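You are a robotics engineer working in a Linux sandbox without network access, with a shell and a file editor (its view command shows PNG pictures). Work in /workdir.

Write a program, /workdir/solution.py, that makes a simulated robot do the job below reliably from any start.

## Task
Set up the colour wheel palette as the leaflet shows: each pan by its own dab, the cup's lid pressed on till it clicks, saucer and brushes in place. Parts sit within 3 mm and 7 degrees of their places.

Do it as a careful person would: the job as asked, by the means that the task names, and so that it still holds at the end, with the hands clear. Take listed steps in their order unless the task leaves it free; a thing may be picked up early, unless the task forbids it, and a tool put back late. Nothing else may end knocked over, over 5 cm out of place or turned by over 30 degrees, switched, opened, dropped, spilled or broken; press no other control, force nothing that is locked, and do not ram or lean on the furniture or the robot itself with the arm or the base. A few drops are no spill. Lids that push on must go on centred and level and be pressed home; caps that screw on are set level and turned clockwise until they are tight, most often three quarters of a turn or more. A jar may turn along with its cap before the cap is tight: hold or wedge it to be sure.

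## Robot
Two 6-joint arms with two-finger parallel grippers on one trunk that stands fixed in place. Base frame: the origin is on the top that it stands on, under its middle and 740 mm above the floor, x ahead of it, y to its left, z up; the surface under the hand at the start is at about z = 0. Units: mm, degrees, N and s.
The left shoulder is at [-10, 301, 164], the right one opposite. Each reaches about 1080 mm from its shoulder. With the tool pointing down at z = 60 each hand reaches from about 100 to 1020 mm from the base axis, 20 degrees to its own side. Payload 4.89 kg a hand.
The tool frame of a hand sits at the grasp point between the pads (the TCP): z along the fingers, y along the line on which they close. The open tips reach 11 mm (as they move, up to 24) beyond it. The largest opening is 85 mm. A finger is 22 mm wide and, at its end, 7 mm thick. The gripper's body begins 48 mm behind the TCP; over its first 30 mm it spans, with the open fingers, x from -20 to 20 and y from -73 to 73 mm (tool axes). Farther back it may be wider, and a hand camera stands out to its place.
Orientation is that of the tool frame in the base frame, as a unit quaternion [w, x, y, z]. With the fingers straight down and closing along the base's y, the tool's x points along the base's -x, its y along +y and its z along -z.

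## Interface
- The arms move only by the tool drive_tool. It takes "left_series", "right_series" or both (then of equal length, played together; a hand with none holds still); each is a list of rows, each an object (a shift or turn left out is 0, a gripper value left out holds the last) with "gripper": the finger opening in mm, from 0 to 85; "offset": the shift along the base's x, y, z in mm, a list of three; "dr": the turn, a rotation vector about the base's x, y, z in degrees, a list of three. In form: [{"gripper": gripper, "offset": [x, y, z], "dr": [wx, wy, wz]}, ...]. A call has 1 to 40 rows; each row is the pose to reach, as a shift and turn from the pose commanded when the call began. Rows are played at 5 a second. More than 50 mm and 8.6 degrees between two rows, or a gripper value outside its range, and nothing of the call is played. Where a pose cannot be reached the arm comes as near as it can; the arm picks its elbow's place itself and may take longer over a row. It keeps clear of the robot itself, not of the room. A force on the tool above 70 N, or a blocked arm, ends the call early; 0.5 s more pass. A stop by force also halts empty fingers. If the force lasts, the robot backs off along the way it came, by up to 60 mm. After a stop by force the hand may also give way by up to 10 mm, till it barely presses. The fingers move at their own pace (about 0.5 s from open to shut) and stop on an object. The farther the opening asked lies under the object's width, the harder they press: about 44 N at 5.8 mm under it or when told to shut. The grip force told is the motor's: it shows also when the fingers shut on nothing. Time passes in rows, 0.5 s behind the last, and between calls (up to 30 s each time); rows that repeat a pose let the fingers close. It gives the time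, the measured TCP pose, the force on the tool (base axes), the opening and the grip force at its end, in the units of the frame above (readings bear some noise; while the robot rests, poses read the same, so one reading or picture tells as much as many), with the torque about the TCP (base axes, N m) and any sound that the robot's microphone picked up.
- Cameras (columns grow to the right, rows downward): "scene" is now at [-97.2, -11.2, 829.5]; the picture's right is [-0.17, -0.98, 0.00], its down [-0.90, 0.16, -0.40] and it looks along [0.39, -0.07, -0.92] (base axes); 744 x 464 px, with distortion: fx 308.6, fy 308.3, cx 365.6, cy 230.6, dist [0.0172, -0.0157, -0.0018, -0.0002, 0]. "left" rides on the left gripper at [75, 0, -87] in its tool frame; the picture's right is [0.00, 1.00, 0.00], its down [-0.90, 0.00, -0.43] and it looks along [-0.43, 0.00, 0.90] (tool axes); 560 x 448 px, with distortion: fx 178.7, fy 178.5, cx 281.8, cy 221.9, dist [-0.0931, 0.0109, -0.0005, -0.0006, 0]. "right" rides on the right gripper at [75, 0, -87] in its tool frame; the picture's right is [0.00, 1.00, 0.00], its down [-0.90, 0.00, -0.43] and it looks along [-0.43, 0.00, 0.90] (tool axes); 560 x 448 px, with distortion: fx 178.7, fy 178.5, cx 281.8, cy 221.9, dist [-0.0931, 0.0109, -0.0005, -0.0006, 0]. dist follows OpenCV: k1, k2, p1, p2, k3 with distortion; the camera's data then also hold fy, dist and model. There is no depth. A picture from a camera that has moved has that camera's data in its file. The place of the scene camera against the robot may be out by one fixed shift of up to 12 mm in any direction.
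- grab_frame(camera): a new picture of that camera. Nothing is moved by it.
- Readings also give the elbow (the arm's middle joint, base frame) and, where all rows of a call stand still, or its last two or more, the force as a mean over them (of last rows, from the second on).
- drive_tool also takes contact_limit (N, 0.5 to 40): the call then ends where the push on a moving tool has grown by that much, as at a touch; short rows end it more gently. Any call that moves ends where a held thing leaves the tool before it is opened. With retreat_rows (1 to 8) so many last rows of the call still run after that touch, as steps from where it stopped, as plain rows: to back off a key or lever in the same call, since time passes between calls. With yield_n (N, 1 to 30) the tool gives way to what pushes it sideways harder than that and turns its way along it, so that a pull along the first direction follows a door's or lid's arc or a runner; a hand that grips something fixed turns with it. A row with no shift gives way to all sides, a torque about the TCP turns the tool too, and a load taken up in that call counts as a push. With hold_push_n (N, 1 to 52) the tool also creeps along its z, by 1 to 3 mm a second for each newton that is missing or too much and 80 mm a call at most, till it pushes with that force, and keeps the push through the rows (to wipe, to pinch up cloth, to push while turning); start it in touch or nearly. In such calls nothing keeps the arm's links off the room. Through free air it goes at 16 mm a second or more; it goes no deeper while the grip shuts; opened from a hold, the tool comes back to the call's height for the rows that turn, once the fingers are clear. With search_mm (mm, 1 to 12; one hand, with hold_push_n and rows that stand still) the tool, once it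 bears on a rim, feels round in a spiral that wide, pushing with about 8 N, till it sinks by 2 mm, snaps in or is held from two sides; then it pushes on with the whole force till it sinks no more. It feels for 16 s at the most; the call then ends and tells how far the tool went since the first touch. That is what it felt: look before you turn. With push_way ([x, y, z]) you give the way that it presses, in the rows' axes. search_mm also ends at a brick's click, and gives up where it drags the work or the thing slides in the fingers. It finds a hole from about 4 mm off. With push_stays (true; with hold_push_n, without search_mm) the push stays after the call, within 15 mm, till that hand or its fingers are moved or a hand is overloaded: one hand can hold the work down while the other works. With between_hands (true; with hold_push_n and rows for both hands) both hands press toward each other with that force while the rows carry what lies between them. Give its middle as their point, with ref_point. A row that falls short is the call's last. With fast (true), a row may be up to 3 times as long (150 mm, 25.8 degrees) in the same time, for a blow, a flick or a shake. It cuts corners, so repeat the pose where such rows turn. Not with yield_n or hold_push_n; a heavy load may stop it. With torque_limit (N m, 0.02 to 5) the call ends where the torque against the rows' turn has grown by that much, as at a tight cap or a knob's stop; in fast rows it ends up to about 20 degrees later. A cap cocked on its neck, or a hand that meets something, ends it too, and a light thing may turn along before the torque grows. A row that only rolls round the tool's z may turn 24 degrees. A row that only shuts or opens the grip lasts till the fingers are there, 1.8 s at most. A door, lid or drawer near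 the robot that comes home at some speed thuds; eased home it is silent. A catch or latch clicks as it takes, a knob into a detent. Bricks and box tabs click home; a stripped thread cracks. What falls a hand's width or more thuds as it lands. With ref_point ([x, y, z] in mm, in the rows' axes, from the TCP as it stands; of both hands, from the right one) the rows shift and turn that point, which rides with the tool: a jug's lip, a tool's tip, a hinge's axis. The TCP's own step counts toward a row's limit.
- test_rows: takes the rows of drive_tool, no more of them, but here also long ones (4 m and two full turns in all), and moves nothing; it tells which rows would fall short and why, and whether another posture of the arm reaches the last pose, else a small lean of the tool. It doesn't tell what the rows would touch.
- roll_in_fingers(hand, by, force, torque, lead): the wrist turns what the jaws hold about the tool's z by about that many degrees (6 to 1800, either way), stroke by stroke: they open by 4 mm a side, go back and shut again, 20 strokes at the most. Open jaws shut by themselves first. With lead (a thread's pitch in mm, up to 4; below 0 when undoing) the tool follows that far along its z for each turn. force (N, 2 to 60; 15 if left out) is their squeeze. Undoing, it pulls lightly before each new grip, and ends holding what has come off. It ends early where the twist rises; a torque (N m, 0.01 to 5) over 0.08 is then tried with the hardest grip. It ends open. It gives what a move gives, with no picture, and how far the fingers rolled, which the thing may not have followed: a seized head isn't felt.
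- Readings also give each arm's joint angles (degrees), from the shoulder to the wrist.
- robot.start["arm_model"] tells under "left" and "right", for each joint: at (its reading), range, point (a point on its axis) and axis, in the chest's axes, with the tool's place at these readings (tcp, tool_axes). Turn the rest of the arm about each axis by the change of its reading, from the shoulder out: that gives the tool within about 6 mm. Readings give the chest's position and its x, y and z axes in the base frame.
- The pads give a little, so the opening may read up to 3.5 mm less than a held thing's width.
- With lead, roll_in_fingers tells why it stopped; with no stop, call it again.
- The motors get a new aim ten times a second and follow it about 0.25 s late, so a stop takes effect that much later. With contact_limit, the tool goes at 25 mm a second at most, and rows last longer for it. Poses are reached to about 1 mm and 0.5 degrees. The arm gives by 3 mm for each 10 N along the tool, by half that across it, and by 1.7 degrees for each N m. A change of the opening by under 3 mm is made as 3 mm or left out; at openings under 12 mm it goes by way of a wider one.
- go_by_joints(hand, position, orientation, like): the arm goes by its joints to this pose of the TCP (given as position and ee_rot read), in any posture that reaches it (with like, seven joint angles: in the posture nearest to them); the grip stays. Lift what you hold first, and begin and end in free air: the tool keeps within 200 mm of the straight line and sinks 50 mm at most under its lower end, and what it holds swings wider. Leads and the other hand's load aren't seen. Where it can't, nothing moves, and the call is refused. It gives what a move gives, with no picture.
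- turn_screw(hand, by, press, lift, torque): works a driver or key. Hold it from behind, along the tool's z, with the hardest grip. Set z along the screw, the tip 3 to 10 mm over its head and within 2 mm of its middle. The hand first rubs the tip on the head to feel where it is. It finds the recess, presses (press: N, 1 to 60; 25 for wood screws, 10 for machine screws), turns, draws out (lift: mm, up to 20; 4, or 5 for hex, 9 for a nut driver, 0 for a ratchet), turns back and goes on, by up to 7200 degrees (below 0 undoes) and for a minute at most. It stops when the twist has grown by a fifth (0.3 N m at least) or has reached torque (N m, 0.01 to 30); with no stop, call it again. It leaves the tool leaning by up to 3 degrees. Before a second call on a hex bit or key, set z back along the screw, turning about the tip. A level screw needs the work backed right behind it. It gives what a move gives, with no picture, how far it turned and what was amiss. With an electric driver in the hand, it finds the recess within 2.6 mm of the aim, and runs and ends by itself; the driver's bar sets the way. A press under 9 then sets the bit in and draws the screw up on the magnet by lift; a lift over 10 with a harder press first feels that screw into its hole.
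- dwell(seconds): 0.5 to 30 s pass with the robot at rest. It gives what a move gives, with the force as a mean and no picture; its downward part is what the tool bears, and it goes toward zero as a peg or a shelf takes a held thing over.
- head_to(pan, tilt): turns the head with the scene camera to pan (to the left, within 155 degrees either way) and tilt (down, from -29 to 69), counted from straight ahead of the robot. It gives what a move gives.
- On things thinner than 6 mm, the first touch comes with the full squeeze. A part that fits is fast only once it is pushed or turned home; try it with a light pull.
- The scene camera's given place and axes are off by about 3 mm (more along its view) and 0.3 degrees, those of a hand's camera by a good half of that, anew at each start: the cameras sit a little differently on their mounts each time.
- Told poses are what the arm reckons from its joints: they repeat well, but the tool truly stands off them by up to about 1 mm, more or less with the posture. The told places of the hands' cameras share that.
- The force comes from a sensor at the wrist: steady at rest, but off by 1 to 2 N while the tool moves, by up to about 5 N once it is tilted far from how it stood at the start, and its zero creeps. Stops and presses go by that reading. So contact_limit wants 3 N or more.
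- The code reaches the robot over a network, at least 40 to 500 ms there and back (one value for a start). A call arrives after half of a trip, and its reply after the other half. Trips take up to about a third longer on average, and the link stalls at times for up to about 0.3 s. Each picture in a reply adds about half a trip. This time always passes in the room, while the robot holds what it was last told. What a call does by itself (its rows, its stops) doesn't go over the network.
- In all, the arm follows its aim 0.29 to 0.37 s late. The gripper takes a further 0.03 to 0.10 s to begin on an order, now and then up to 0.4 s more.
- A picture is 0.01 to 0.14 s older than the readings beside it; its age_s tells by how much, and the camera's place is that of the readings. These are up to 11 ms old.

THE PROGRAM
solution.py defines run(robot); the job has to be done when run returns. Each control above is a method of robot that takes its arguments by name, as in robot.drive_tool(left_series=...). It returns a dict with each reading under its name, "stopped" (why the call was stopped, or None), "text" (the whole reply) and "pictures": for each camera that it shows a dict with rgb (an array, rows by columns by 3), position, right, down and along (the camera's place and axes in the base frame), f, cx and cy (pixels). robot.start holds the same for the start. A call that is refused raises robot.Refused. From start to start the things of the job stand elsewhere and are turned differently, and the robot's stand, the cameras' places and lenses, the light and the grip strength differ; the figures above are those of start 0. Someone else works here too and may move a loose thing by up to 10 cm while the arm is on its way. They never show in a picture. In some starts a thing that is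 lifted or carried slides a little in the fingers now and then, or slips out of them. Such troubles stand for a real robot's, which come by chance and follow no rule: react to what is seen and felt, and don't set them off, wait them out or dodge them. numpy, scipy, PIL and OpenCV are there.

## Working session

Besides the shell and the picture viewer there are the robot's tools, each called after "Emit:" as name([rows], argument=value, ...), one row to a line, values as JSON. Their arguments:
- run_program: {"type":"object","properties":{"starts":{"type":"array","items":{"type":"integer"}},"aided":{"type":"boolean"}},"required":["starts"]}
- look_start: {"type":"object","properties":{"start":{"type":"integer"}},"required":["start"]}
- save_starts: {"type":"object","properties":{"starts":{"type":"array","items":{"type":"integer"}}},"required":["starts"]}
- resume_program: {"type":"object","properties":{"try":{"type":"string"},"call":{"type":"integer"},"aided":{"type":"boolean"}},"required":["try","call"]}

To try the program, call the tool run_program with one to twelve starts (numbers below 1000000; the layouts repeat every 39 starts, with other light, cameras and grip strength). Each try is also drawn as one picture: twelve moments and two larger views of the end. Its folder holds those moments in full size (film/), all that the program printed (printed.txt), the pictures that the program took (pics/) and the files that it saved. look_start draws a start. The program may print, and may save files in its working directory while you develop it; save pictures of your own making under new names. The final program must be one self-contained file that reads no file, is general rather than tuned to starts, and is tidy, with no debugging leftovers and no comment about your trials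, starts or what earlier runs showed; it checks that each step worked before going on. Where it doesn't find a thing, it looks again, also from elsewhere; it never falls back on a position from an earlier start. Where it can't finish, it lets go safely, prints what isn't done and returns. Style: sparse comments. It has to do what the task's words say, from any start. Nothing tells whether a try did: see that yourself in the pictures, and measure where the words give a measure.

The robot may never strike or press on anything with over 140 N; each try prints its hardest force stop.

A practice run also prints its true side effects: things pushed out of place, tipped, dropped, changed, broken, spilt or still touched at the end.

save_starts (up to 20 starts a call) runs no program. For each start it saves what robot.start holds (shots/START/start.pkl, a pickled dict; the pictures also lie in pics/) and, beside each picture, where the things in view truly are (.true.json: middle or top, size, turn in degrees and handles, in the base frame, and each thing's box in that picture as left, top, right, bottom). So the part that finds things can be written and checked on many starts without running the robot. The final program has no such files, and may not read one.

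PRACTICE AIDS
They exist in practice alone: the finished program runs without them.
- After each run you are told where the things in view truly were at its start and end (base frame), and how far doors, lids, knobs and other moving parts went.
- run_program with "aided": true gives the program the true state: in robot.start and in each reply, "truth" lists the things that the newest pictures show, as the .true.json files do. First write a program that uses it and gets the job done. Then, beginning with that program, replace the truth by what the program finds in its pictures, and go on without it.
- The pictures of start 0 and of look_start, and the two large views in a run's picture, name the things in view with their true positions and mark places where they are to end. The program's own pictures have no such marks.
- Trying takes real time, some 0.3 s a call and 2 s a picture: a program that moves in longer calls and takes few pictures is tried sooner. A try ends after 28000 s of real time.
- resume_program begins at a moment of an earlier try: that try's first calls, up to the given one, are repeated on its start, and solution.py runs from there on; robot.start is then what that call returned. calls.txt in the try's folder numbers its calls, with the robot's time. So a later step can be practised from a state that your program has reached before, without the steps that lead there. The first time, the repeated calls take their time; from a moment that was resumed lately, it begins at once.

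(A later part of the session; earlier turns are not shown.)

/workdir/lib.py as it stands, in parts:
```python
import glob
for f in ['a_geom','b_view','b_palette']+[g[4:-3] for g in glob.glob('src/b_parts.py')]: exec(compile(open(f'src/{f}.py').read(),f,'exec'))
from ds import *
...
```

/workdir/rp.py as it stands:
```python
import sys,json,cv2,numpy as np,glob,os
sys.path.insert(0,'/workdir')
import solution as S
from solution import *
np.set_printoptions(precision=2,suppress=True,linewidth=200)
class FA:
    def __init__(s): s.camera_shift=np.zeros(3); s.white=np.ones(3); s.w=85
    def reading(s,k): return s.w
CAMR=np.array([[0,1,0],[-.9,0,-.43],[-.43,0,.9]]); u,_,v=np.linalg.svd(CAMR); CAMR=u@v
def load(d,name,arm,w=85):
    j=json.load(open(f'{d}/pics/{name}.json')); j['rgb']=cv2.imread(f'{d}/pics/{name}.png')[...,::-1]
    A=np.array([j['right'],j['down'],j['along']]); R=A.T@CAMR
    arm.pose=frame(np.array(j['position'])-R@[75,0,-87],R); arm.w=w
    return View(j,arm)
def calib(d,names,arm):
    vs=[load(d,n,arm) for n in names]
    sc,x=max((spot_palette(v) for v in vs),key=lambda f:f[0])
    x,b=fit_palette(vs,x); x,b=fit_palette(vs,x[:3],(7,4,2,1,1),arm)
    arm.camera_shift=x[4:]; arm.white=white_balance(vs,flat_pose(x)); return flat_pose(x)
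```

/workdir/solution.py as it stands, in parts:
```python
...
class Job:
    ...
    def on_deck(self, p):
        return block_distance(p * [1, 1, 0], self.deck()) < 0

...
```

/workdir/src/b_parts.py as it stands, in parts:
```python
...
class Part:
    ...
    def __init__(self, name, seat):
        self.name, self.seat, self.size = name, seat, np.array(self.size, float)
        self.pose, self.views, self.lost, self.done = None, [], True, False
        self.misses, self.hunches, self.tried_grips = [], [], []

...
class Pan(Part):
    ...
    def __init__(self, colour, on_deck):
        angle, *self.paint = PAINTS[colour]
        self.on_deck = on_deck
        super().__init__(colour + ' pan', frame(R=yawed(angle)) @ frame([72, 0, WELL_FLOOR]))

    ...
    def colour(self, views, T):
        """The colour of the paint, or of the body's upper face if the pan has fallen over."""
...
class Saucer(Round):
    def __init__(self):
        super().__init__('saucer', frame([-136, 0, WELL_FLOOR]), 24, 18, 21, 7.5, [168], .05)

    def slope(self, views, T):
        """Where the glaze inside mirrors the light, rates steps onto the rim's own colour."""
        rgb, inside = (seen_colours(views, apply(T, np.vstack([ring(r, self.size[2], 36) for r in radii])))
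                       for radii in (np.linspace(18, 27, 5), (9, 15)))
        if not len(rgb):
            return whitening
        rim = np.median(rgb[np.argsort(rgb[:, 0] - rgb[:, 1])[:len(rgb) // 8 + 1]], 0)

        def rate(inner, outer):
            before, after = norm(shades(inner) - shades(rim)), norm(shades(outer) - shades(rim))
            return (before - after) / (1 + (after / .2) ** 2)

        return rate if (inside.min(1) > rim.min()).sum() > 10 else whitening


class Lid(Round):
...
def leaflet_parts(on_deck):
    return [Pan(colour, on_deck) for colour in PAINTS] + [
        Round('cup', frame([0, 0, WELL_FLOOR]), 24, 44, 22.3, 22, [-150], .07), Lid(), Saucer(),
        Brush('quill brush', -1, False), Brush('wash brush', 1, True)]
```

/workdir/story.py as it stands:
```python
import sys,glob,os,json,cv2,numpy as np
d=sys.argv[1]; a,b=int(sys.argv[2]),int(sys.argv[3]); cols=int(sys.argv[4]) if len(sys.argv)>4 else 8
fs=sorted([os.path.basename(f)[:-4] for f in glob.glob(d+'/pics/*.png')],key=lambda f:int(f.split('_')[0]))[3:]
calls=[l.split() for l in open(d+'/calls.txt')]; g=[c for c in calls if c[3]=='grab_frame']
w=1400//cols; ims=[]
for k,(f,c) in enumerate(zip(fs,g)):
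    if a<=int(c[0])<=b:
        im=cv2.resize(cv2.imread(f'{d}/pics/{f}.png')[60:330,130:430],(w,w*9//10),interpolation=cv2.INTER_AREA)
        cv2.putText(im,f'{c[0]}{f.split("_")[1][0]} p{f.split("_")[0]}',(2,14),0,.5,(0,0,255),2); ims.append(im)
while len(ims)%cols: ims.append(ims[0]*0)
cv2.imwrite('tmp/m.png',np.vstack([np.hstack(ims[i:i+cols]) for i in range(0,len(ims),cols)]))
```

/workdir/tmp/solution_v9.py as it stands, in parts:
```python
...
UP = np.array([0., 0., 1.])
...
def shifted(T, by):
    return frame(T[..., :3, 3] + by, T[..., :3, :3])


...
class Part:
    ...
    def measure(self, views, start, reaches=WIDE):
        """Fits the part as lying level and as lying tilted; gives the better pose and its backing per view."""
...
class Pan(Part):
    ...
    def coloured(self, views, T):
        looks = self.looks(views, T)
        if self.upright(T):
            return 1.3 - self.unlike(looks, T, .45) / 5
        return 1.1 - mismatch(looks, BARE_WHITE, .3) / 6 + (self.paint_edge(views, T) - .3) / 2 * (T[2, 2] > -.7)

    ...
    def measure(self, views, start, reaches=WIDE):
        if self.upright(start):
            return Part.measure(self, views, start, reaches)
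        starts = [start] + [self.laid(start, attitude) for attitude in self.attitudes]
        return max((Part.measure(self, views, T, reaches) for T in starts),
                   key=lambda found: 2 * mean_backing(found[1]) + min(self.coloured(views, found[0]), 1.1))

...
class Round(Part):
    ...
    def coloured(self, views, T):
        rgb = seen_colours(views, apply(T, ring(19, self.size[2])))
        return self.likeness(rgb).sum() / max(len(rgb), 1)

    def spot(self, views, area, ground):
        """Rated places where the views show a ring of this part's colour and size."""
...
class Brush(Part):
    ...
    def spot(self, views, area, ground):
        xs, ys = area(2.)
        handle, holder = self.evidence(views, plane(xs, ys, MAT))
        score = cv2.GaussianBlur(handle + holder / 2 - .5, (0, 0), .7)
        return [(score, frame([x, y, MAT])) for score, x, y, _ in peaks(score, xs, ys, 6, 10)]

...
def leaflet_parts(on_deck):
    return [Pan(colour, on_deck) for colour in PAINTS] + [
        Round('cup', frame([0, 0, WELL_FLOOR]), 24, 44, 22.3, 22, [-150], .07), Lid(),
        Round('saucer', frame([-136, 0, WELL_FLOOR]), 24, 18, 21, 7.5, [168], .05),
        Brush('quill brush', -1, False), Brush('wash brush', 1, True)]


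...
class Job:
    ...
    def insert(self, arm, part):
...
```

View /workdir/tmp/m.png

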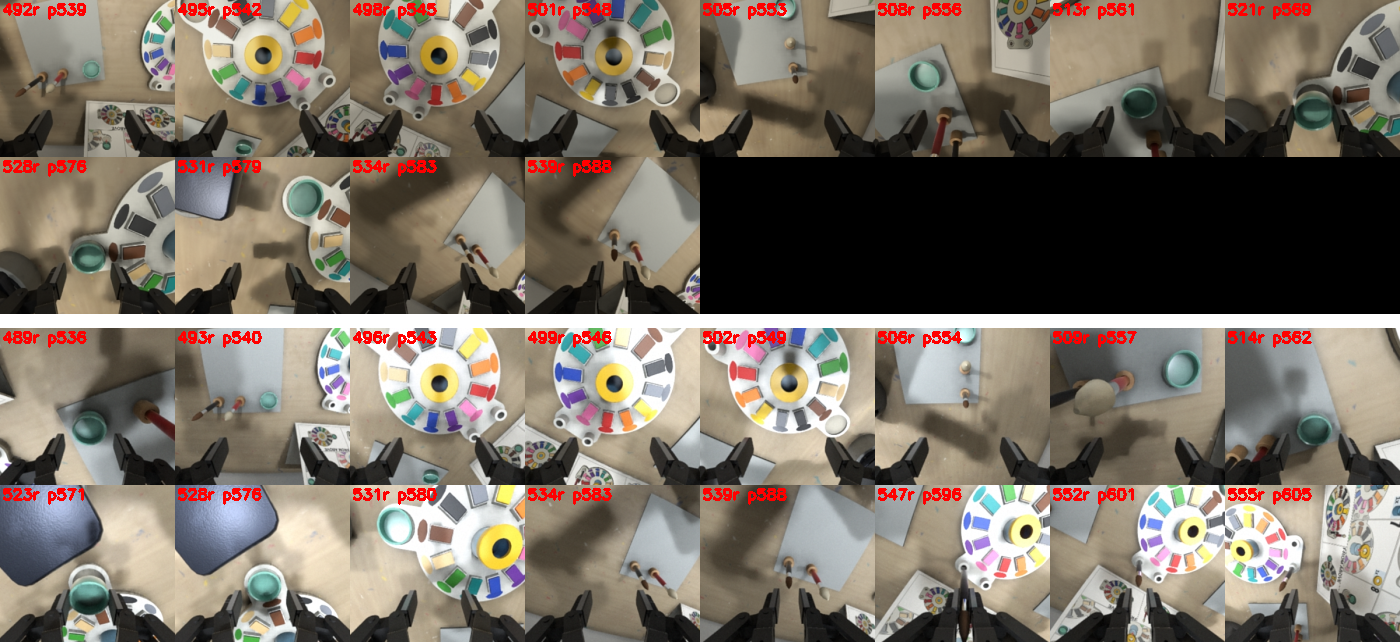

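```bash
cd /workdir && cat > tmp/r2.py <<'E'
import sys; sys.path.insert(0,'/workdir'); sys.path.insert(0,'/workdir/tmp')
from rp import *
import solution_v9 as O
old=[p for p in O.leaflet_parts(lambda p:True) if p.name=='saucer'][0]; new=Saucer()
for d,lo,hi in (('runs/065_start27324',515,562),('runs/066_start31228',520,563)):
    fs=sorted([os.path.basename(f)[:-4] for f in glob.glob(d+'/pics/*.png')],key=lambda f:int(f.split('_')[0]))[3:]
    R=FA(); rs=[f for f in fs if 'right' in f]; P=calib(d,rs[1:4],R); print(d)
    for f in [rs[0],rs[4]]+[f for f in rs if lo<=int(f.split('_')[0])<=hi]:
        v=load(d,f,R)
        c=[(s,T) for s,T in new.spot([v],lambda st:[np.arange(250,450,st),np.arange(-380,-150,st)],4) if s>.5]
        if not c: continue
        T=shifted(c[0][1],2*UP); out=[]
        for p in (old,new):
            M,b=p.measure([v],T); out.append((M[:3,3].round(1),b.round(2),round(float(p.coloured([v],M)),2)))
        print(' ',f,*out)
E
python3 tmp/r2.py
```

```text
runs/065_start27324
  025_right (array([ 360.6, -237.1,    6.1]), array([0.68]), 1.0) (array([ 356.9, -237.5,    5.9]), array([0.4]), 1.0)
  040_right (array([ 362. , -238.6,    6.2]), array([0.52]), 0.67) (array([ 361.4, -237.9,    6.3]), array([0.68]), 0.7)
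  530_right (array([ 361.6, -235.9,    6.3]), array([0.59]), 0.92) (array([ 360.7, -236.5,    6.1]), array([0.73]), 0.77)
  535_right (array([ 361.8, -236.8,    6.6]), array([0.6]), 1.0) (array([ 360.7, -236.6,    6.2]), array([0.37]), 1.0)
  539_right (array([ 360.9, -237.1,    6.1]), array([0.75]), 1.0) (array([ 361.1, -237.3,    5.9]), array([0.37]), 1.0)
  542_right (array([ 360.4, -237.6,    6. ]), array([0.88]), 1.0) (array([ 360.4, -237.6,    6. ]), array([0.88]), 1.0)
  545_right (array([ 361.1, -236.9,    6.2]), array([0.85]), 1.0) (array([ 361.1, -236.9,    6.2]), array([0.85]), 1.0)
  553_right (array([ 361.7, -237.5,    6.1]), array([0.47]), 0.68) (array([ 361.6, -237.9,    6.2]), array([0.73]), 0.7)
  556_right (array([ 361.2, -236.9,    6.1]), array([0.59]), 0.93) (array([ 360.8, -236.7,    6.3]), array([0.7]), 0.93)
  561_right (array([ 361. , -236.9,    6.1]), array([0.79]), 1.0) (array([ 361. , -236.9,    6.1]), array([0.79]), 1.0)
runs/066_start31228
  028_right (array([ 371.4, -276.7,    6.1]), array([0.72]), 1.0) (array([ 372.4, -276.9,    6. ]), array([0.61]), 1.0)
  043_right (array([ 371.6, -277.7,    6.1]), array([0.56]), 0.65) (array([ 371.1, -273.5,    6.4]), array([0.68]), 0.79)
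  531_right (array([ 371.9, -276.7,    6.1]), array([0.56]), 0.8) (array([ 371.4, -276.2,    6.4]), array([0.64]), 0.81)
  536_right (array([ 372. , -277.1,    5.9]), array([0.63]), 0.92) (array([ 371.2, -278.1,    5.7]), array([0.66]), 0.92)
  540_right (array([ 371.5, -276.8,    6.1]), array([0.73]), 1.0) (array([ 372.5, -276.9,    5.9]), array([0.61]), 1.0)
  543_right (array([ 372.1, -275.5,    6. ]), array([0.82]), 1.0) (array([ 368.9, -271.7,    6. ]), array([0.65]), 0.97)
  546_right (array([ 372.8, -276.8,    6.1]), array([0.83]), 1.0) (array([ 372.8, -276.8,    6.1]), array([0.83]), 1.0)
  554_right (array([ 371.1, -277.9,    6.1]), array([0.55]), 0.66) (array([ 371.5, -274.5,    6.3]), array([0.72]), 0.76)
  557_right (array([ 372.7, -276.9,    6.1]), array([0.55]), 0.7) (array([ 372.8, -275.9,    6. ]), array([0.74]), 0.71)
  562_right (array([ 372.7, -276.7,    6. ]), array([0.65]), 1.0) (array([ 372.7, -276.7,    6. ]), array([0.65]), 1.0)
```

```bash
cd /workdir && python3 - <<'E'
s=open('src/b_parts.py').read()
s=s.replace('''    def __init__(self):
        super().__init__('saucer',''','''    def __init__(self, on_deck):
        self.on_deck = on_deck
        super().__init__('saucer',''')
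s=s.replace('''"""Where the glaze inside mirrors the light, rates steps onto the rim's own colour."""''','''"""On the palette, where the glaze inside mirrors the light, rates steps onto the rim's own colour."""''')
s=s.replace('''        if not len(rgb):
            return whitening
''','''        if not (len(rgb) and self.on_deck(T[:3, 3])):
            return whitening
''')
s=s.replace("Lid(), Saucer(),","Lid(), Saucer(on_deck),")
open('src/b_parts.py','w').write(s)
E
./build.sh && cp solution.py tmp/solution_v11.py && diff tmp/solution_v10.py solution.py; awk 'length>120' solution.py | wc -l; md5sum solution.py; python3 tmp/r324.py; sed -i 's/new=Saucer()/new=Saucer(lambda p:p[1]>-150)/' tmp/r2.py; python3 tmp/r2.py | tail -4
```

```text
777c777,778
<     def __init__(self):
---
>     def __init__(self, on_deck):
>         self.on_deck = on_deck
781c782
<         """Where the glaze inside mirrors the light, rates steps onto the rim's own colour."""
---
>         """On the palette, where the glaze inside mirrors the light, rates steps onto the rim's own colour."""
784c785
<         if not len(rgb):
---
>         if not (len(rgb) and self.on_deck(T[:3, 3])):
918c919
<         Round('cup', frame([0, 0, WELL_FLOOR]), 24, 44, 22.3, 22, [-150], .07), Lid(), Saucer(),
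---
>         Round('cup', frame([0, 0, WELL_FLOOR]), 24, 44, 22.3, 22, [-150], .07), Lid(), Saucer(on_deck),
0
9745ebb7ce18bd8be42b23ba04b1c8f0  solution.py
[-2.42 -0.8   2.55] [1.02 1.01 0.97] [-1.21  0.22  0.77] [1.03 1.02 0.96]
[594, 597] [283.21   7.7   -3.02] 0.53 off [ 0.66  0.19 -1.15] tilt 4.1 back [0.47 0.64] col 1.00 [1.0, 0.98]
[654, 657, 660] [282.82   8.    -3.12] 0.77 off [1.93 0.24 1.62] tilt 8.3 back [0.69 0.68 0.71] col 0.91 [0.65, 0.76, 0.92]
[664, 667] [282.89   8.41  -3.14] 0.65 off [0.91 0.11 0.23] tilt 0.1 back [0.56 0.65] col 0.79 [0.57, 1.0]
[674, 677] [284.12   9.15  -2.95] 0.55 off [-0.17 -0.5  -0.99] tilt 0.1 back [0.5  0.64] col 0.73 [0.68, 0.76]
[674, 677, 680] [284.12   9.24  -2.93] 0.58 off [-0.08 -0.32 -1.19] tilt 0.1 back [0.49 0.65 0.33] col 0.81 [0.68, 0.76, 0.99]
[687, 690] [283.23   7.83  -3.08] 0.60 off [0.11 0.17 0.08] tilt 0.0 back [0.58 0.6 ] col 0.86 [0.72, 1.0]
[687, 690, 693] [283.08   7.82  -3.07] 0.61 off [ 0.41  0.21 -1.04] tilt 0.2 back [0.58 0.55 0.58] col 0.83 [0.72, 1.0, 0.75]
[699, 702] [284.06   9.24  -2.91] 0.57 off [-0.09 -0.54 -1.02] tilt 0.1 back [0.56 0.61] col 0.72 [0.69, 0.77]
[699, 702, 705] [284.04   9.2   -2.94] 0.58 off [-0.08 -0.41 -1.06] tilt 0.1 back [0.57 0.59 0.46] col 0.81 [0.69, 0.77, 0.99]
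[709] [283.94   8.9   -3.16] 0.61 off [ 0.49 -0.46  0.29] tilt 0.0 back [0.64] col 1.00 [1.0]
[717, 720, 723] [284.06   8.9   -2.92] 0.69 off [1.79 0.27 0.42] tilt 6.8 back [0.75 0.65 0.62] col 0.86 [0.87, 0.68, 0.71]
  546_right (array([ 372.8, -276.8,    6.1]), array([0.83]), 1.0) (array([ 372.8, -276.8,    6.1]), array([0.83]), 1.0)
  554_right (array([ 371.1, -277.9,    6.1]), array([0.55]), 0.66) (array([ 371.1, -277.9,    6.1]), array([0.55]), 0.66)
  557_right (array([ 372.7, -276.9,    6.1]), array([0.55]), 0.7) (array([ 372.7, -276.9,    6.1]), array([0.55]), 0.7)
  562_right (array([ 372.7, -276.7,    6. ]), array([0.65]), 1.0) (array([ 372.7, -276.7,    6. ]), array([0.65]), 1.0)
```

Emit:
run_program(starts=[35104,35109,35112,35117,35118,35119,35122,35124,35125,35128,35132,35137], aided=false)

```text
start 35104: the program ran to its end; ended at 895 s after 532 calls; force stops 0; side effects: none; picture: runs/067_start35104/film.png
truly, at the start (base frame, mm): colour wheel palette middle [309.0, -87.0, 18.0], turned -88.0 degrees; blue paint pan middle [221.0, 339.0, 12.0], turned 97.0 degrees; orange paint pan middle [185.0, 247.0, 14.0], turned -132.0 degrees; black paint pan middle [179.0, 176.0, 14.0], turned 69.0 degrees; green paint pan middle [280.0, 290.0, 14.0], turned -16.0 degrees; pink paint pan middle [332.0, 190.0, 14.0], turned 93.0 degrees; grey paint pan middle [324.0, 134.0, 14.0], turned -80.0 degrees; red paint pan middle [244.0, -346.0, 14.0], turned -102.0 degrees; teal paint pan middle [233.0, -410.0, 14.0], turned -121.0 degrees; brown paint pan middle [211.0, -482.0, 14.0], turned 130.0 degrees; yellow paint pan middle [300.0, -333.0, 14.0], turned 20.0 degrees; purple paint pan middle [293.0, -385.0, 14.0], turned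 0.0 degrees; beige paint pan middle [303.0, -452.0, 14.0], turned 19.0 degrees; wash brush middle [369.0, -385.0, 76.0], turned -81.0 degrees; quill brush middle [378.0, -446.0, 76.0], turned -81.0 degrees; water cup middle [382.0, 117.0, 28.0], turned 7.0 degrees
truly, at the end (base frame, mm): colour wheel palette middle [310.0, -89.0, 18.0], turned -88.0 degrees; blue paint pan middle [249.0, -139.0, 17.0], turned -148.0 degrees; orange paint pan middle [373.0, -135.0, 17.0], turned 152.0 degrees; black paint pan middle [344.0, -37.0, 17.0], turned 62.0 degrees; green paint pan middle [247.0, -66.0, 17.0], turned 152.0 degrees; pink paint pan middle [312.0, -172.0, 17.0], turned 91.0 degrees; grey paint pan middle [371.0, -63.0, 17.0], turned -149.0 degrees; red paint pan middle [348.0, -162.0, 17.0], turned -58.0 degrees; teal paint pan middle [239.0, -103.0, 17.0], turned 2.0 degrees; brown paint pan middle [308.0, -28.0, 17.0], turned -88.0 degrees; yellow paint pan middle [383.0, -98.0, 17.0], turned 2.0 degrees; purple paint pan middle [277.0, -164.0, 17.0], turned 61.0 degrees; beige paint pan middle [272.0, -39.0, 17.0], turned -58.0 degrees; wash brush middle [347.0, -223.0, 79.0], turned -88.0 degrees; quill brush middle [281.0, -225.0, 79.0], turned -89.0 degrees; water cup middle [310.0, -101.0, 31.0], turned -2.0 degrees
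Everything is in its place.

start 35109: the program ran to its end; ended at 956 s after 567 calls; force stops 0; side effects: none; picture: runs/067_start35109/film.png
truly, at the start (base frame, mm): colour wheel palette middle [244.0, -31.0, 18.0], turned 13.0 degrees; blue paint pan middle [180.0, 366.0, 14.0], turned -101.0 degrees; orange paint pan middle [223.0, 282.0, 14.0], turned -35.0 degrees; black paint pan middle [222.0, 203.0, 14.0], turned 98.0 degrees; green paint pan middle [275.0, 370.0, 14.0], turned -11.0 degrees; pink paint pan middle [277.0, 302.0, 14.0], turned 0.0 degrees; grey paint pan middle [283.0, 255.0, 14.0], turned 5.0 degrees; red paint pan middle [174.0, -221.0, 12.0], turned -29.0 degrees; teal paint pan middle [174.0, -344.0, 12.0], turned 39.0 degrees; brown paint pan middle [185.0, -405.0, 14.0], turned 53.0 degrees; yellow paint pan middle [338.0, -264.0, 14.0], turned -45.0 degrees; purple paint pan middle [271.0, -325.0, 14.0], turned 107.0 degrees; beige paint pan middle [288.0, -439.0, 11.0], turned -59.0 degrees; wash brush middle [362.0, -332.0, 76.0], turned -90.0 degrees; quill brush middle [362.0, -394.0, 76.0], turned -90.0 degrees; water cup middle [359.0, 271.0, 28.0], turned -16.0 degrees
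truly, at the end (base frame, mm): colour wheel palette middle [244.0, -32.0, 18.0], turned 13.0 degrees; blue paint pan middle [305.0, -82.0, 17.0], turned 134.0 degrees; orange paint pan middle [275.0, 40.0, 17.0], turned -107.0 degrees; black paint pan middle [186.0, -9.0, 17.0], turned 163.0 degrees; green paint pan middle [235.0, -99.0, 17.0], turned 74.0 degrees; pink paint pan middle [325.0, -12.0, 17.0], turned 13.0 degrees; grey paint pan middle [205.0, 23.0, 17.0], turned -47.0 degrees; red paint pan middle [308.0, 20.0, 17.0], turned 44.0 degrees; teal paint pan middle [271.0, -100.0, 17.0], turned -77.0 degrees; brown paint pan middle [185.0, -46.0, 17.0], turned 14.0 degrees; yellow paint pan middle [239.0, 41.0, 17.0], turned 104.0 degrees; purple paint pan middle [324.0, -50.0, 17.0], turned 164.0 degrees; beige paint pan middle [203.0, -79.0, 17.0], turned 43.0 degrees; wash brush middle [367.0, 32.0, 79.0], turned -36.0 degrees; quill brush middle [383.0, -33.0, 79.0], turned -96.0 degrees; water cup middle [254.0, -29.0, 31.0], turned -43.0 degrees
green pan: it is not where it was
Everything is in its place.

start 35112: the program ran to its end; ended at 767 s after 551 calls; force stops 0; side effects: none; picture: runs/067_start35112/film.png
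truly, at the start (base frame, mm): colour wheel palette middle [310.0, -110.0, 18.0], turned 99.0 degrees; blue paint pan middle [201.0, 274.0, 14.0], turned 42.0 degrees; orange paint pan middle [217.0, 180.0, 14.0], turned 2.0 degrees; black paint pan middle [217.0, 112.0, 14.0], turned 12.0 degrees; green paint pan middle [265.0, 292.0, 12.0], turned 10.0 degrees; pink paint pan middle [287.0, 180.0, 14.0], turned -1.0 degrees; grey paint pan middle [287.0, 112.0, 14.0], turned 4.0 degrees; red paint pan middle [186.0, -360.0, 14.0], turned 132.0 degrees; teal paint pan middle [232.0, -438.0, 14.0], turned 158.0 degrees; brown paint pan middle [175.0, -535.0, 8.0], turned -21.0 degrees; yellow paint pan middle [286.0, -318.0, 14.0], turned 138.0 degrees; purple paint pan middle [305.0, -414.0, 14.0], turned -8.0 degrees; beige paint pan middle [313.0, -521.0, 14.0], turned -58.0 degrees; wash brush middle [362.0, -432.0, 76.0], turned -90.0 degrees; quill brush middle [362.0, -494.0, 76.0], turned -90.0 degrees; water cup middle [372.0, 122.0, 28.0], turned 16.0 degrees
truly, at the end (base frame, mm): colour wheel palette middle [309.0, -114.0, 18.0], turned 96.0 degrees; blue paint pan middle [366.0, -59.0, 17.0], turned 37.0 degrees; orange paint pan middle [242.0, -74.0, 17.0], turned -23.0 degrees; black paint pan middle [279.0, -168.0, 17.0], turned 66.0 degrees; green paint pan middle [374.0, -131.0, 17.0], turned -24.0 degrees; pink paint pan middle [299.0, -31.0, 17.0], turned -84.0 degrees; grey paint pan middle [250.0, -145.0, 17.0], turned -144.0 degrees; red paint pan middle [265.0, -45.0, 17.0], turned 127.0 degrees; teal paint pan middle [379.0, -94.0, 17.0], turned -175.0 degrees; brown paint pan middle [316.0, -173.0, 17.0], turned 96.0 degrees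; yellow paint pan middle [236.0, -110.0, 17.0], turned -173.0 degrees; purple paint pan middle [336.0, -36.0, 17.0], turned 66.0 degrees; beige paint pan middle [350.0, -160.0, 17.0], turned -53.0 degrees; wash brush middle [261.0, 17.0, 79.0], turned -53.0 degrees; quill brush middle [327.0, 24.0, 79.0], turned -93.0 degrees; water cup middle [308.0, -103.0, 31.0], turned 13.0 degrees
red pan: it is not where it was
Everything is in its place.

start 35117: the program ran to its end; ended at 910 s after 616 calls; force stops 0; side effects: none; picture: runs/067_start35117/film.png
truly, at the start (base frame, mm): colour wheel palette middle [299.0, -15.0, 18.0], turned -87.0 degrees; blue paint pan middle [188.0, 329.0, 14.0], turned -21.0 degrees; orange paint pan middle [237.0, 295.0, 14.0], turned -110.0 degrees; black paint pan middle [213.0, 229.0, 14.0], turned 11.0 degrees; green paint pan middle [273.0, 367.0, 14.0], turned -130.0 degrees; pink paint pan middle [300.0, 280.0, 14.0], turned -23.0 degrees; grey paint pan middle [283.0, 228.0, 14.0], turned 3.0 degrees; red paint pan middle [189.0, -224.0, 14.0], turned 29.0 degrees; teal paint pan middle [247.0, -297.0, 14.0], turned -55.0 degrees; yellow paint pan middle [289.0, -222.0, 14.0], turned 97.0 degrees; purple paint pan middle [327.0, -289.0, 14.0], turned -18.0 degrees; beige paint pan middle [362.0, -418.0, 12.0], turned 137.0 degrees; wash brush middle [372.0, -312.0, 76.0], turned -86.0 degrees; quill brush middle [377.0, -374.0, 76.0], turned -86.0 degrees; water cup middle [346.0, 211.0, 28.0], turned 148.0 degrees; glazed saucer middle [389.0, -223.0, 15.0], turned -71.0 degrees
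truly, at the end (base frame, mm): colour wheel palette middle [300.0, -17.0, 18.0], turned -88.0 degrees; blue paint pan middle [239.0, -67.0, 17.0], turned -148.0 degrees; orange paint pan middle [364.0, -62.0, 17.0], turned -28.0 degrees; black paint pan middle [334.0, 36.0, 17.0], turned 63.0 degrees; green paint pan middle [237.0, 5.0, 17.0], turned -28.0 degrees; pink paint pan middle [303.0, -100.0, 17.0], turned -88.0 degrees; grey paint pan middle [361.0, 10.0, 17.0], turned 32.0 degrees; red paint pan middle [338.0, -89.0, 17.0], turned 122.0 degrees; teal paint pan middle [228.0, -32.0, 17.0], turned 2.0 degrees; brown paint pan middle [297.0, 44.0, 17.0], turned -88.0 degrees; yellow paint pan middle [372.0, -26.0, 17.0], turned -178.0 degrees; purple paint pan middle [267.0, -92.0, 17.0], turned 63.0 degrees; beige paint pan middle [261.0, 33.0, 17.0], turned -58.0 degrees; wash brush middle [338.0, -150.0, 79.0], turned -92.0 degrees; quill brush middle [273.0, -153.0, 79.0], turned -94.0 degrees; water cup middle [299.0, -28.0, 31.0], turned 145.0 degrees
black pan: stopped while lifting
Everything is in its place.

start 35118: the program ran to its end; ended at 1008 s after 633 calls; force stops 0; side effects: none; picture: runs/067_start35118/film.png
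truly, at the start (base frame, mm): colour wheel palette middle [261.0, 6.0, 18.0], turned -5.0 degrees; blue paint pan middle [191.0, 327.0, 14.0], turned 172.0 degrees; orange paint pan middle [214.0, 275.0, 14.0], turned 5.0 degrees; black paint pan middle [243.0, 224.0, 14.0], turned -84.0 degrees; green paint pan middle [270.0, 388.0, 13.0], turned 93.0 degrees; pink paint pan middle [268.0, 316.0, 14.0], turned 79.0 degrees; grey paint pan middle [330.0, 170.0, 12.0], turned -177.0 degrees; red paint pan middle [181.0, -229.0, 11.0], turned -140.0 degrees; teal paint pan middle [246.0, -297.0, 14.0], turned -69.0 degrees; yellow paint pan middle [315.0, -255.0, 14.0], turned 39.0 degrees; purple paint pan middle [335.0, -326.0, 14.0], turned 83.0 degrees; beige paint pan middle [353.0, -430.0, 11.0], turned 176.0 degrees; wash brush middle [373.0, -326.0, 76.0], turned -91.0 degrees; quill brush middle [372.0, -388.0, 76.0], turned -91.0 degrees; water cup middle [379.0, 253.0, 28.0], turned 99.0 degrees; glazed saucer middle [387.0, -230.0, 15.0], turned 120.0 degrees
truly, at the end (base frame, mm): colour wheel palette middle [260.0, 5.0, 18.0], turned -5.0 degrees; blue paint pan middle [302.0, -62.0, 17.0], turned 116.0 degrees; orange paint pan middle [312.0, 62.0, 17.0], turned -125.0 degrees; black paint pan middle [213.0, 45.0, 17.0], turned -35.0 degrees; green paint pan middle [230.0, -55.0, 17.0], turned 55.0 degrees; pink paint pan middle [344.0, -3.0, 17.0], turned -5.0 degrees; grey paint pan middle [241.0, 69.0, 17.0], turned 115.0 degrees; red paint pan middle [337.0, 34.0, 17.0], turned -155.0 degrees; teal paint pan middle [265.0, -68.0, 17.0], turned -95.0 degrees; brown paint pan middle [200.0, 10.0, 17.0], turned -5.0 degrees; yellow paint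 pan middle [278.0, 75.0, 17.0], turned 84.0 degrees; purple paint pan middle [330.0, -38.0, 17.0], turned -35.0 degrees; beige paint pan middle [206.0, -27.0, 17.0], turned -155.0 degrees; wash brush middle [398.0, 26.0, 79.0], turned -95.0 degrees; quill brush middle [392.0, -41.0, 79.0], turned -96.0 degrees; water cup middle [271.0, 4.0, 31.0], turned 59.0 degrees
green pan: stopped while lifting
Everything is in its place.

start 35119: the program ran to its end; ended at 883 s after 631 calls; force stops 0; side effects: none; picture: runs/067_start35119/film.png
truly, at the start (base frame, mm): colour wheel palette middle [233.0, -28.0, 18.0], turned 4.0 degrees; blue paint pan middle [211.0, 273.0, 14.0], turned 33.0 degrees; orange paint pan middle [171.0, 225.0, 11.0], turned -96.0 degrees; black paint pan middle [175.0, 167.0, 13.0], turned -145.0 degrees; green paint pan middle [299.0, 286.0, 14.0], turned 155.0 degrees; pink paint pan middle [269.0, 216.0, 14.0], turned -80.0 degrees; grey paint pan middle [287.0, 162.0, 14.0], turned 4.0 degrees; red paint pan middle [166.0, -279.0, 11.0], turned 86.0 degrees; teal paint pan middle [197.0, -382.0, 14.0], turned -24.0 degrees; brown paint pan middle [220.0, -471.0, 14.0], turned 66.0 degrees; yellow paint pan middle [283.0, -270.0, 14.0], turned 44.0 degrees; purple paint pan middle [278.0, -353.0, 14.0], turned 147.0 degrees; beige paint pan middle [388.0, -487.0, 11.0], turned -19.0 degrees; wash brush middle [362.0, -382.0, 76.0], turned -90.0 degrees; quill brush middle [362.0, -444.0, 76.0], turned -90.0 degrees; water cup middle [362.0, 162.0, 28.0], turned -90.0 degrees
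truly, at the end (base frame, mm): colour wheel palette middle [233.0, -28.0, 18.0], turned 3.0 degrees; blue paint pan middle [284.0, -87.0, 17.0], turned -57.0 degrees; orange paint pan middle [277.0, 37.0, 17.0], turned -117.0 degrees; black paint pan middle [180.0, 5.0, 17.0], turned 154.0 degrees; green paint pan middle [212.0, -91.0, 17.0], turned 63.0 degrees; pink paint pan middle [317.0, -24.0, 17.0], turned 4.0 degrees; grey paint pan middle [204.0, 32.0, 17.0], turned -56.0 degrees; red paint pan middle [304.0, 12.0, 17.0], turned -147.0 degrees; teal paint pan middle [249.0, -100.0, 17.0], turned 93.0 degrees; brown paint pan middle [173.0, -32.0, 17.0], turned -176.0 degrees; yellow paint pan middle [241.0, 44.0, 17.0], turned 93.0 degrees; purple paint pan middle [309.0, -59.0, 17.0], turned 154.0 degrees; beige paint pan middle [184.0, -67.0, 17.0], turned 33.0 degrees; wash brush middle [366.0, 13.0, 79.0], turned -86.0 degrees; quill brush middle [370.0, -53.0, 79.0], turned -87.0 degrees; water cup middle [244.0, -28.0, 31.0], turned -106.0 degrees
red pan: stopped in row 7 (right hand): the held thing left the tool; the commanded pose is now the measured one
brown pan: the hand stopped short of the grip
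Everything is in its place.

start 35122: the program ran to its end; ended at 884 s after 534 calls; force stops 0; side effects: none; picture: runs/067_start35122/film.png
truly, at the start (base frame, mm): colour wheel palette middle [314.0, -77.0, 18.0], turned -88.0 degrees; blue paint pan middle [217.0, 298.0, 14.0], turned 2.0 degrees; orange paint pan middle [235.0, 226.0, 14.0], turned -122.0 degrees; black paint pan middle [217.0, 162.0, 14.0], turned 12.0 degrees; green paint pan middle [268.0, 315.0, 14.0], turned 123.0 degrees; pink paint pan middle [332.0, 207.0, 14.0], turned -123.0 degrees; grey paint pan middle [304.0, 154.0, 14.0], turned -72.0 degrees; red paint pan middle [183.0, -285.0, 14.0], turned -63.0 degrees; teal paint pan middle [206.0, -351.0, 14.0], turned -103.0 degrees; brown paint pan middle [196.0, -425.0, 14.0], turned -114.0 degrees; yellow paint pan middle [300.0, -279.0, 14.0], turned 22.0 degrees; purple paint pan middle [266.0, -381.0, 14.0], turned -87.0 degrees; beige paint pan middle [285.0, -485.0, 11.0], turned 175.0 degrees; wash brush middle [362.0, -382.0, 76.0], turned -90.0 degrees; quill brush middle [362.0, -444.0, 76.0], turned -90.0 degrees; water cup middle [374.0, 137.0, 28.0], turned -121.0 degrees
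truly, at the end (base frame, mm): colour wheel palette middle [314.0, -76.0, 18.0], turned -88.0 degrees; blue paint pan middle [254.0, -126.0, 17.0], turned -147.0 degrees; orange paint pan middle [378.0, -121.0, 17.0], turned 152.0 degrees; black paint pan middle [348.0, -25.0, 17.0], turned 63.0 degrees; green paint pan middle [251.0, -55.0, 17.0], turned 152.0 degrees; pink paint pan middle [317.0, -160.0, 17.0], turned 93.0 degrees; grey paint pan middle [375.0, -49.0, 17.0], turned -148.0 degrees; red paint pan middle [353.0, -149.0, 17.0], turned 122.0 degrees; teal paint pan middle [242.0, -91.0, 17.0], turned 2.0 degrees; brown paint pan middle [311.0, -16.0, 17.0], turned 92.0 degrees; yellow paint pan middle [386.0, -85.0, 17.0], turned 2.0 degrees; purple paint pan middle [281.0, -151.0, 17.0], turned -118.0 degrees; beige paint pan middle [276.0, -27.0, 17.0], turned -57.0 degrees; wash brush middle [352.0, -209.0, 79.0], turned -97.0 degrees; quill brush middle [285.0, -213.0, 79.0], turned -37.0 degrees; water cup middle [314.0, -87.0, 31.0], turned -129.0 degrees
Everything is in its place.

start 35124: the program ran to its end; ended at 797 s after 563 calls; force stops 0; side effects: none; picture: runs/067_start35124/film.png
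truly, at the start (base frame, mm): colour wheel palette middle [274.0, 8.0, 18.0], turned -5.0 degrees; blue paint pan middle [186.0, 385.0, 12.0], turned -39.0 degrees; orange paint pan middle [177.0, 293.0, 14.0], turned 65.0 degrees; black paint pan middle [170.0, 215.0, 12.0], turned 93.0 degrees; green paint pan middle [315.0, 397.0, 8.0], turned -177.0 degrees; pink paint pan middle [267.0, 279.0, 14.0], turned 79.0 degrees; grey paint pan middle [297.0, 221.0, 14.0], turned 176.0 degrees; red paint pan middle [237.0, -226.0, 14.0], turned -6.0 degrees; teal paint pan middle [214.0, -350.0, 14.0], turned -48.0 degrees; brown paint pan middle [228.0, -415.0, 14.0], turned -170.0 degrees; yellow paint pan middle [283.0, -205.0, 13.0], turned -59.0 degrees; purple paint pan middle [288.0, -299.0, 14.0], turned -43.0 degrees; beige paint pan middle [294.0, -401.0, 14.0], turned -168.0 degrees; wash brush middle [374.0, -315.0, 76.0], turned -81.0 degrees; quill brush middle [383.0, -376.0, 76.0], turned -81.0 degrees; water cup middle [394.0, 221.0, 28.0], turned -37.0 degrees
truly, at the end (base frame, mm): colour wheel palette middle [272.0, 8.0, 18.0], turned -4.0 degrees; blue paint pan middle [315.0, -58.0, 17.0], turned -64.0 degrees; orange paint pan middle [325.0, 66.0, 17.0], turned -124.0 degrees; black paint pan middle [225.0, 48.0, 17.0], turned 146.0 degrees; green paint pan middle [243.0, -52.0, 17.0], turned 55.0 degrees; pink paint pan middle [356.0, 2.0, 17.0], turned -4.0 degrees; grey paint pan middle [253.0, 72.0, 17.0], turned 116.0 degrees; red paint pan middle [349.0, 39.0, 17.0], turned 25.0 degrees; teal paint pan middle [278.0, -65.0, 17.0], turned -95.0 degrees; brown paint pan middle [212.0, 13.0, 17.0], turned 176.0 degrees; yellow paint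 pan middle [289.0, 79.0, 17.0], turned -94.0 degrees; purple paint pan middle [343.0, -33.0, 17.0], turned -34.0 degrees; beige paint pan middle [219.0, -24.0, 17.0], turned -155.0 degrees; wash brush middle [410.0, 31.0, 79.0], turned -85.0 degrees; quill brush middle [405.0, -36.0, 79.0], turned -86.0 degrees; water cup middle [284.0, 8.0, 31.0], turned -42.0 degrees
red pan: it is not where it was
Everything is in its place.

start 35125: the program ran to its end; ended at 701 s after 530 calls; force stops 0; side effects: none; picture: runs/067_start35125/film.png
truly, at the start (base frame, mm): colour wheel palette middle [302.0, -20.0, 18.0], turned -90.0 degrees; blue paint pan middle [249.0, 367.0, 14.0], turned -40.0 degrees; orange paint pan middle [235.0, 294.0, 14.0], turned -130.0 degrees; black paint pan middle [231.0, 235.0, 14.0], turned -147.0 degrees; green paint pan middle [337.0, 390.0, 13.0], turned 80.0 degrees; pink paint pan middle [287.0, 280.0, 14.0], turned -1.0 degrees; grey paint pan middle [327.0, 170.0, 13.0], turned 89.0 degrees; red paint pan middle [176.0, -209.0, 11.0], turned -116.0 degrees; teal paint pan middle [232.0, -306.0, 14.0], turned 50.0 degrees; brown paint pan middle [234.0, -413.0, 14.0], turned -59.0 degrees; yellow paint pan middle [325.0, -231.0, 14.0], turned 120.0 degrees; purple paint pan middle [277.0, -357.0, 14.0], turned -93.0 degrees; beige paint pan middle [296.0, -435.0, 11.0], turned -168.0 degrees; wash brush middle [362.0, -332.0, 76.0], turned -90.0 degrees; quill brush middle [362.0, -394.0, 76.0], turned -90.0 degrees; water cup middle [415.0, 192.0, 26.0], turned 0.0 degrees
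truly, at the end (base frame, mm): colour wheel palette middle [302.0, -20.0, 18.0], turned -90.0 degrees; blue paint pan middle [239.0, -68.0, 17.0], turned -149.0 degrees; orange paint pan middle [365.0, -68.0, 17.0], turned 150.0 degrees; black paint pan middle [337.0, 30.0, 17.0], turned -120.0 degrees; green paint pan middle [240.0, 5.0, 17.0], turned -30.0 degrees; pink paint pan middle [302.0, -104.0, 17.0], turned -90.0 degrees; grey paint pan middle [364.0, 4.0, 17.0], turned 30.0 degrees; red paint pan middle [338.0, -94.0, 17.0], turned -60.0 degrees; teal paint pan middle [230.0, -32.0, 17.0], turned 0.0 degrees; brown paint pan middle [302.0, 41.0, 17.0], turned -90.0 degrees; yellow paint pan middle [374.0, -32.0, 17.0], turned -180.0 degrees; purple paint pan middle [266.0, -94.0, 17.0], turned -120.0 degrees; beige paint pan middle [266.0, 31.0, 17.0], turned -60.0 degrees; wash brush middle [336.0, -156.0, 79.0], turned -79.0 degrees; quill brush middle [269.0, -155.0, 79.0], turned -80.0 degrees; water cup middle [302.0, -31.0, 31.0], turned 13.0 degrees
Everything is in its place.

start 35128: the program ran to its end; ended at 736 s after 593 calls; force stops 0; side effects: none; picture: runs/067_start35128/film.png
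truly, at the start (base frame, mm): colour wheel palette middle [253.0, -40.0, 18.0], turned -11.0 degrees; blue paint pan middle [246.0, 352.0, 14.0], turned -143.0 degrees; orange paint pan middle [230.0, 261.0, 14.0], turned 17.0 degrees; black paint pan middle [250.0, 160.0, 13.0], turned 105.0 degrees; green paint pan middle [292.0, 386.0, 12.0], turned -88.0 degrees; pink paint pan middle [289.0, 271.0, 14.0], turned 0.0 degrees; grey paint pan middle [301.0, 170.0, 14.0], turned 100.0 degrees; red paint pan middle [241.0, -294.0, 14.0], turned 109.0 degrees; teal paint pan middle [231.0, -368.0, 14.0], turned -55.0 degrees; brown paint pan middle [250.0, -435.0, 14.0], turned 166.0 degrees; yellow paint pan middle [297.0, -278.0, 14.0], turned -7.0 degrees; purple paint pan middle [303.0, -365.0, 14.0], turned -156.0 degrees; beige paint pan middle [329.0, -418.0, 14.0], turned 95.0 degrees; wash brush middle [373.0, -357.0, 76.0], turned -89.0 degrees; quill brush middle [374.0, -419.0, 76.0], turned -89.0 degrees; water cup middle [366.0, 204.0, 28.0], turned -89.0 degrees
truly, at the end (base frame, mm): colour wheel palette middle [253.0, -41.0, 18.0], turned -11.0 degrees; blue paint pan middle [288.0, -111.0, 17.0], turned 109.0 degrees; orange paint pan middle [311.0, 12.0, 17.0], turned 49.0 degrees; black paint pan middle [210.0, 4.0, 17.0], turned 139.0 degrees; green paint pan middle [218.0, -98.0, 17.0], turned 50.0 degrees; pink paint pan middle [335.0, -56.0, 17.0], turned -11.0 degrees; grey paint pan middle [241.0, 25.0, 17.0], turned 109.0 degrees; red paint pan middle [332.0, -19.0, 17.0], turned 19.0 degrees; teal paint pan middle [252.0, -113.0, 17.0], turned -101.0 degrees; brown paint pan middle [193.0, -29.0, 17.0], turned 169.0 degrees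; yellow paint pan middle [278.0, 27.0, 17.0], turned 80.0 degrees; purple paint pan middle [319.0, -90.0, 17.0], turned 139.0 degrees; beige paint pan middle [197.0, -67.0, 17.0], turned 20.0 degrees; wash brush middle [393.0, -33.0, 79.0], turned -40.0 degrees; quill brush middle [380.0, -98.0, 79.0], turned -80.0 degrees; water cup middle [264.0, -43.0, 31.0], turned -120.0 degrees
yellow pan: stopped in row 6 (right hand): the held thing left the tool; the commanded pose is now the measured one
Everything is in its place.

start 35132: the program ran to its end; ended at 848 s after 576 calls; force stops 0; side effects: none; picture: runs/067_start35132/film.png
truly, at the start (base frame, mm): colour wheel palette middle [302.0, -70.0, 18.0], turned -90.0 degrees; blue paint pan middle [188.0, 350.0, 13.0], turned 70.0 degrees; orange paint pan middle [210.0, 230.0, 14.0], turned -64.0 degrees; black paint pan middle [217.0, 173.0, 14.0], turned 12.0 degrees; green paint pan middle [265.0, 352.0, 13.0], turned 128.0 degrees; pink paint pan middle [334.0, 190.0, 14.0], turned -87.0 degrees; grey paint pan middle [287.0, 173.0, 14.0], turned 4.0 degrees; red paint pan middle [198.0, -316.0, 14.0], turned 35.0 degrees; teal paint pan middle [176.0, -375.0, 13.0], turned 150.0 degrees; brown paint pan middle [228.0, -470.0, 14.0], turned 36.0 degrees; yellow paint pan middle [281.0, -256.0, 12.0], turned 23.0 degrees; purple paint pan middle [299.0, -391.0, 14.0], turned 48.0 degrees; beige paint pan middle [318.0, -466.0, 14.0], turned 15.0 degrees; wash brush middle [362.0, -382.0, 76.0], turned -90.0 degrees; quill brush middle [362.0, -444.0, 76.0], turned -90.0 degrees; water cup middle [414.0, 140.0, 26.0], turned 71.0 degrees
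truly, at the end (base frame, mm): colour wheel palette middle [302.0, -68.0, 18.0], turned -90.0 degrees; blue paint pan middle [240.0, -116.0, 17.0], turned -150.0 degrees; orange paint pan middle [364.0, -115.0, 17.0], turned -30.0 degrees; black paint pan middle [338.0, -17.0, 17.0], turned -120.0 degrees; green paint pan middle [239.0, -44.0, 17.0], turned -30.0 degrees; pink paint pan middle [302.0, -151.0, 17.0], turned -90.0 degrees; grey paint pan middle [364.0, -43.0, 17.0], turned 31.0 degrees; red paint pan middle [337.0, -142.0, 17.0], turned 120.0 degrees; teal paint pan middle [230.0, -81.0, 17.0], turned 0.0 degrees; brown paint pan middle [301.0, -8.0, 17.0], turned -89.0 degrees; yellow paint pan middle [373.0, -80.0, 17.0], turned 0.0 degrees; purple paint pan middle [267.0, -142.0, 17.0], turned 60.0 degrees; beige paint pan middle [265.0, -17.0, 17.0], turned 120.0 degrees; wash brush middle [336.0, -204.0, 79.0], turned -99.0 degrees; quill brush middle [269.0, -204.0, 79.0], turned -80.0 degrees; water cup middle [301.0, -80.0, 31.0], turned 61.0 degrees
Everything is in its place.

start 35137: the program ran to its end; ended at 2908 s after 1556 calls; force stops 0; side effects: none; picture: runs/067_start35137/film.png
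truly, at the start (base frame, mm): colour wheel palette middle [235.0, -29.0, 18.0], turned -2.0 degrees; blue paint pan middle [198.0, 311.0, 14.0], turned 13.0 degrees; orange paint pan middle [205.0, 255.0, 14.0], turned 90.0 degrees; black paint pan middle [226.0, 178.0, 14.0], turned 24.0 degrees; green paint pan middle [207.0, 363.0, 12.0], turned -11.0 degrees; pink paint pan middle [281.0, 259.0, 14.0], turned 10.0 degrees; grey paint pan middle [296.0, 219.0, 14.0], turned 1.0 degrees; red paint pan middle [234.0, -207.0, 8.0], turned 178.0 degrees; teal paint pan middle [237.0, -302.0, 14.0], turned -98.0 degrees; brown paint pan middle [226.0, -399.0, 14.0], turned 50.0 degrees; yellow paint pan middle [294.0, -262.0, 14.0], turned -12.0 degrees; purple paint pan middle [296.0, -309.0, 14.0], turned -154.0 degrees; beige paint pan middle [285.0, -397.0, 14.0], turned 7.0 degrees; wash brush middle [363.0, -346.0, 76.0], turned -94.0 degrees; quill brush middle [359.0, -408.0, 76.0], turned -94.0 degrees; water cup middle [398.0, 220.0, 28.0], turned 82.0 degrees
truly, at the end (base frame, mm): colour wheel palette middle [234.0, -29.0, 18.0], turned -3.0 degrees; blue paint pan middle [279.0, -93.0, 17.0], turned 117.0 degrees; orange paint pan middle [285.0, 31.0, 17.0], turned 57.0 degrees; black paint pan middle [186.0, 10.0, 17.0], turned -33.0 degrees; green paint pan middle [580.0, 399.0, 8.0], turned -73.0 degrees; pink paint pan middle [318.0, -32.0, 17.0], turned -3.0 degrees; grey paint pan middle [213.0, 35.0, 17.0], turned -63.0 degrees; red paint pan middle [310.0, 4.0, 17.0], turned -153.0 degrees; teal paint pan middle [242.0, -101.0, 17.0], turned -93.0 degrees; brown paint pan middle [174.0, -25.0, 17.0], turned 177.0 degrees; yellow paint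 pan middle [249.0, 43.0, 17.0], turned 87.0 degrees; purple paint pan middle [307.0, -68.0, 17.0], turned 147.0 degrees; beige paint pan middle [182.0, -62.0, 17.0], turned 27.0 degrees; wash brush middle [371.0, -2.0, 79.0], turned -103.0 degrees; quill brush middle [367.0, -69.0, 79.0], turned -97.0 degrees; water cup middle [245.0, -30.0, 31.0], turned 79.0 degrees
green pan: it is not where it was
green pan: no grip can be reached
green pan: it is not where it was
green pan: it is not where it was
green pan: it is not where it was
green pan: no grip can be reached
green pan: it is not where it was
green pan: it is not where it was
green pan: it is not where it was
green pan: it is not where it was
green pan: it is not where it was
green pan: it is not where it was
green pan: it is not where it was
green pan: no grip can be reached
green pan: it is not where it was
green pan: it is not where it was
green pan: it is not where it was
green pan: it is not where it was
green pan: it is not where it was
green pan: no grip can be reached
Not done: green pan
```

```bash
cd /workdir && grep -c . runs/067_start35137/calls.txt && python3 story.py runs/067_start35137 250 560 9
```

```text
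1556
```

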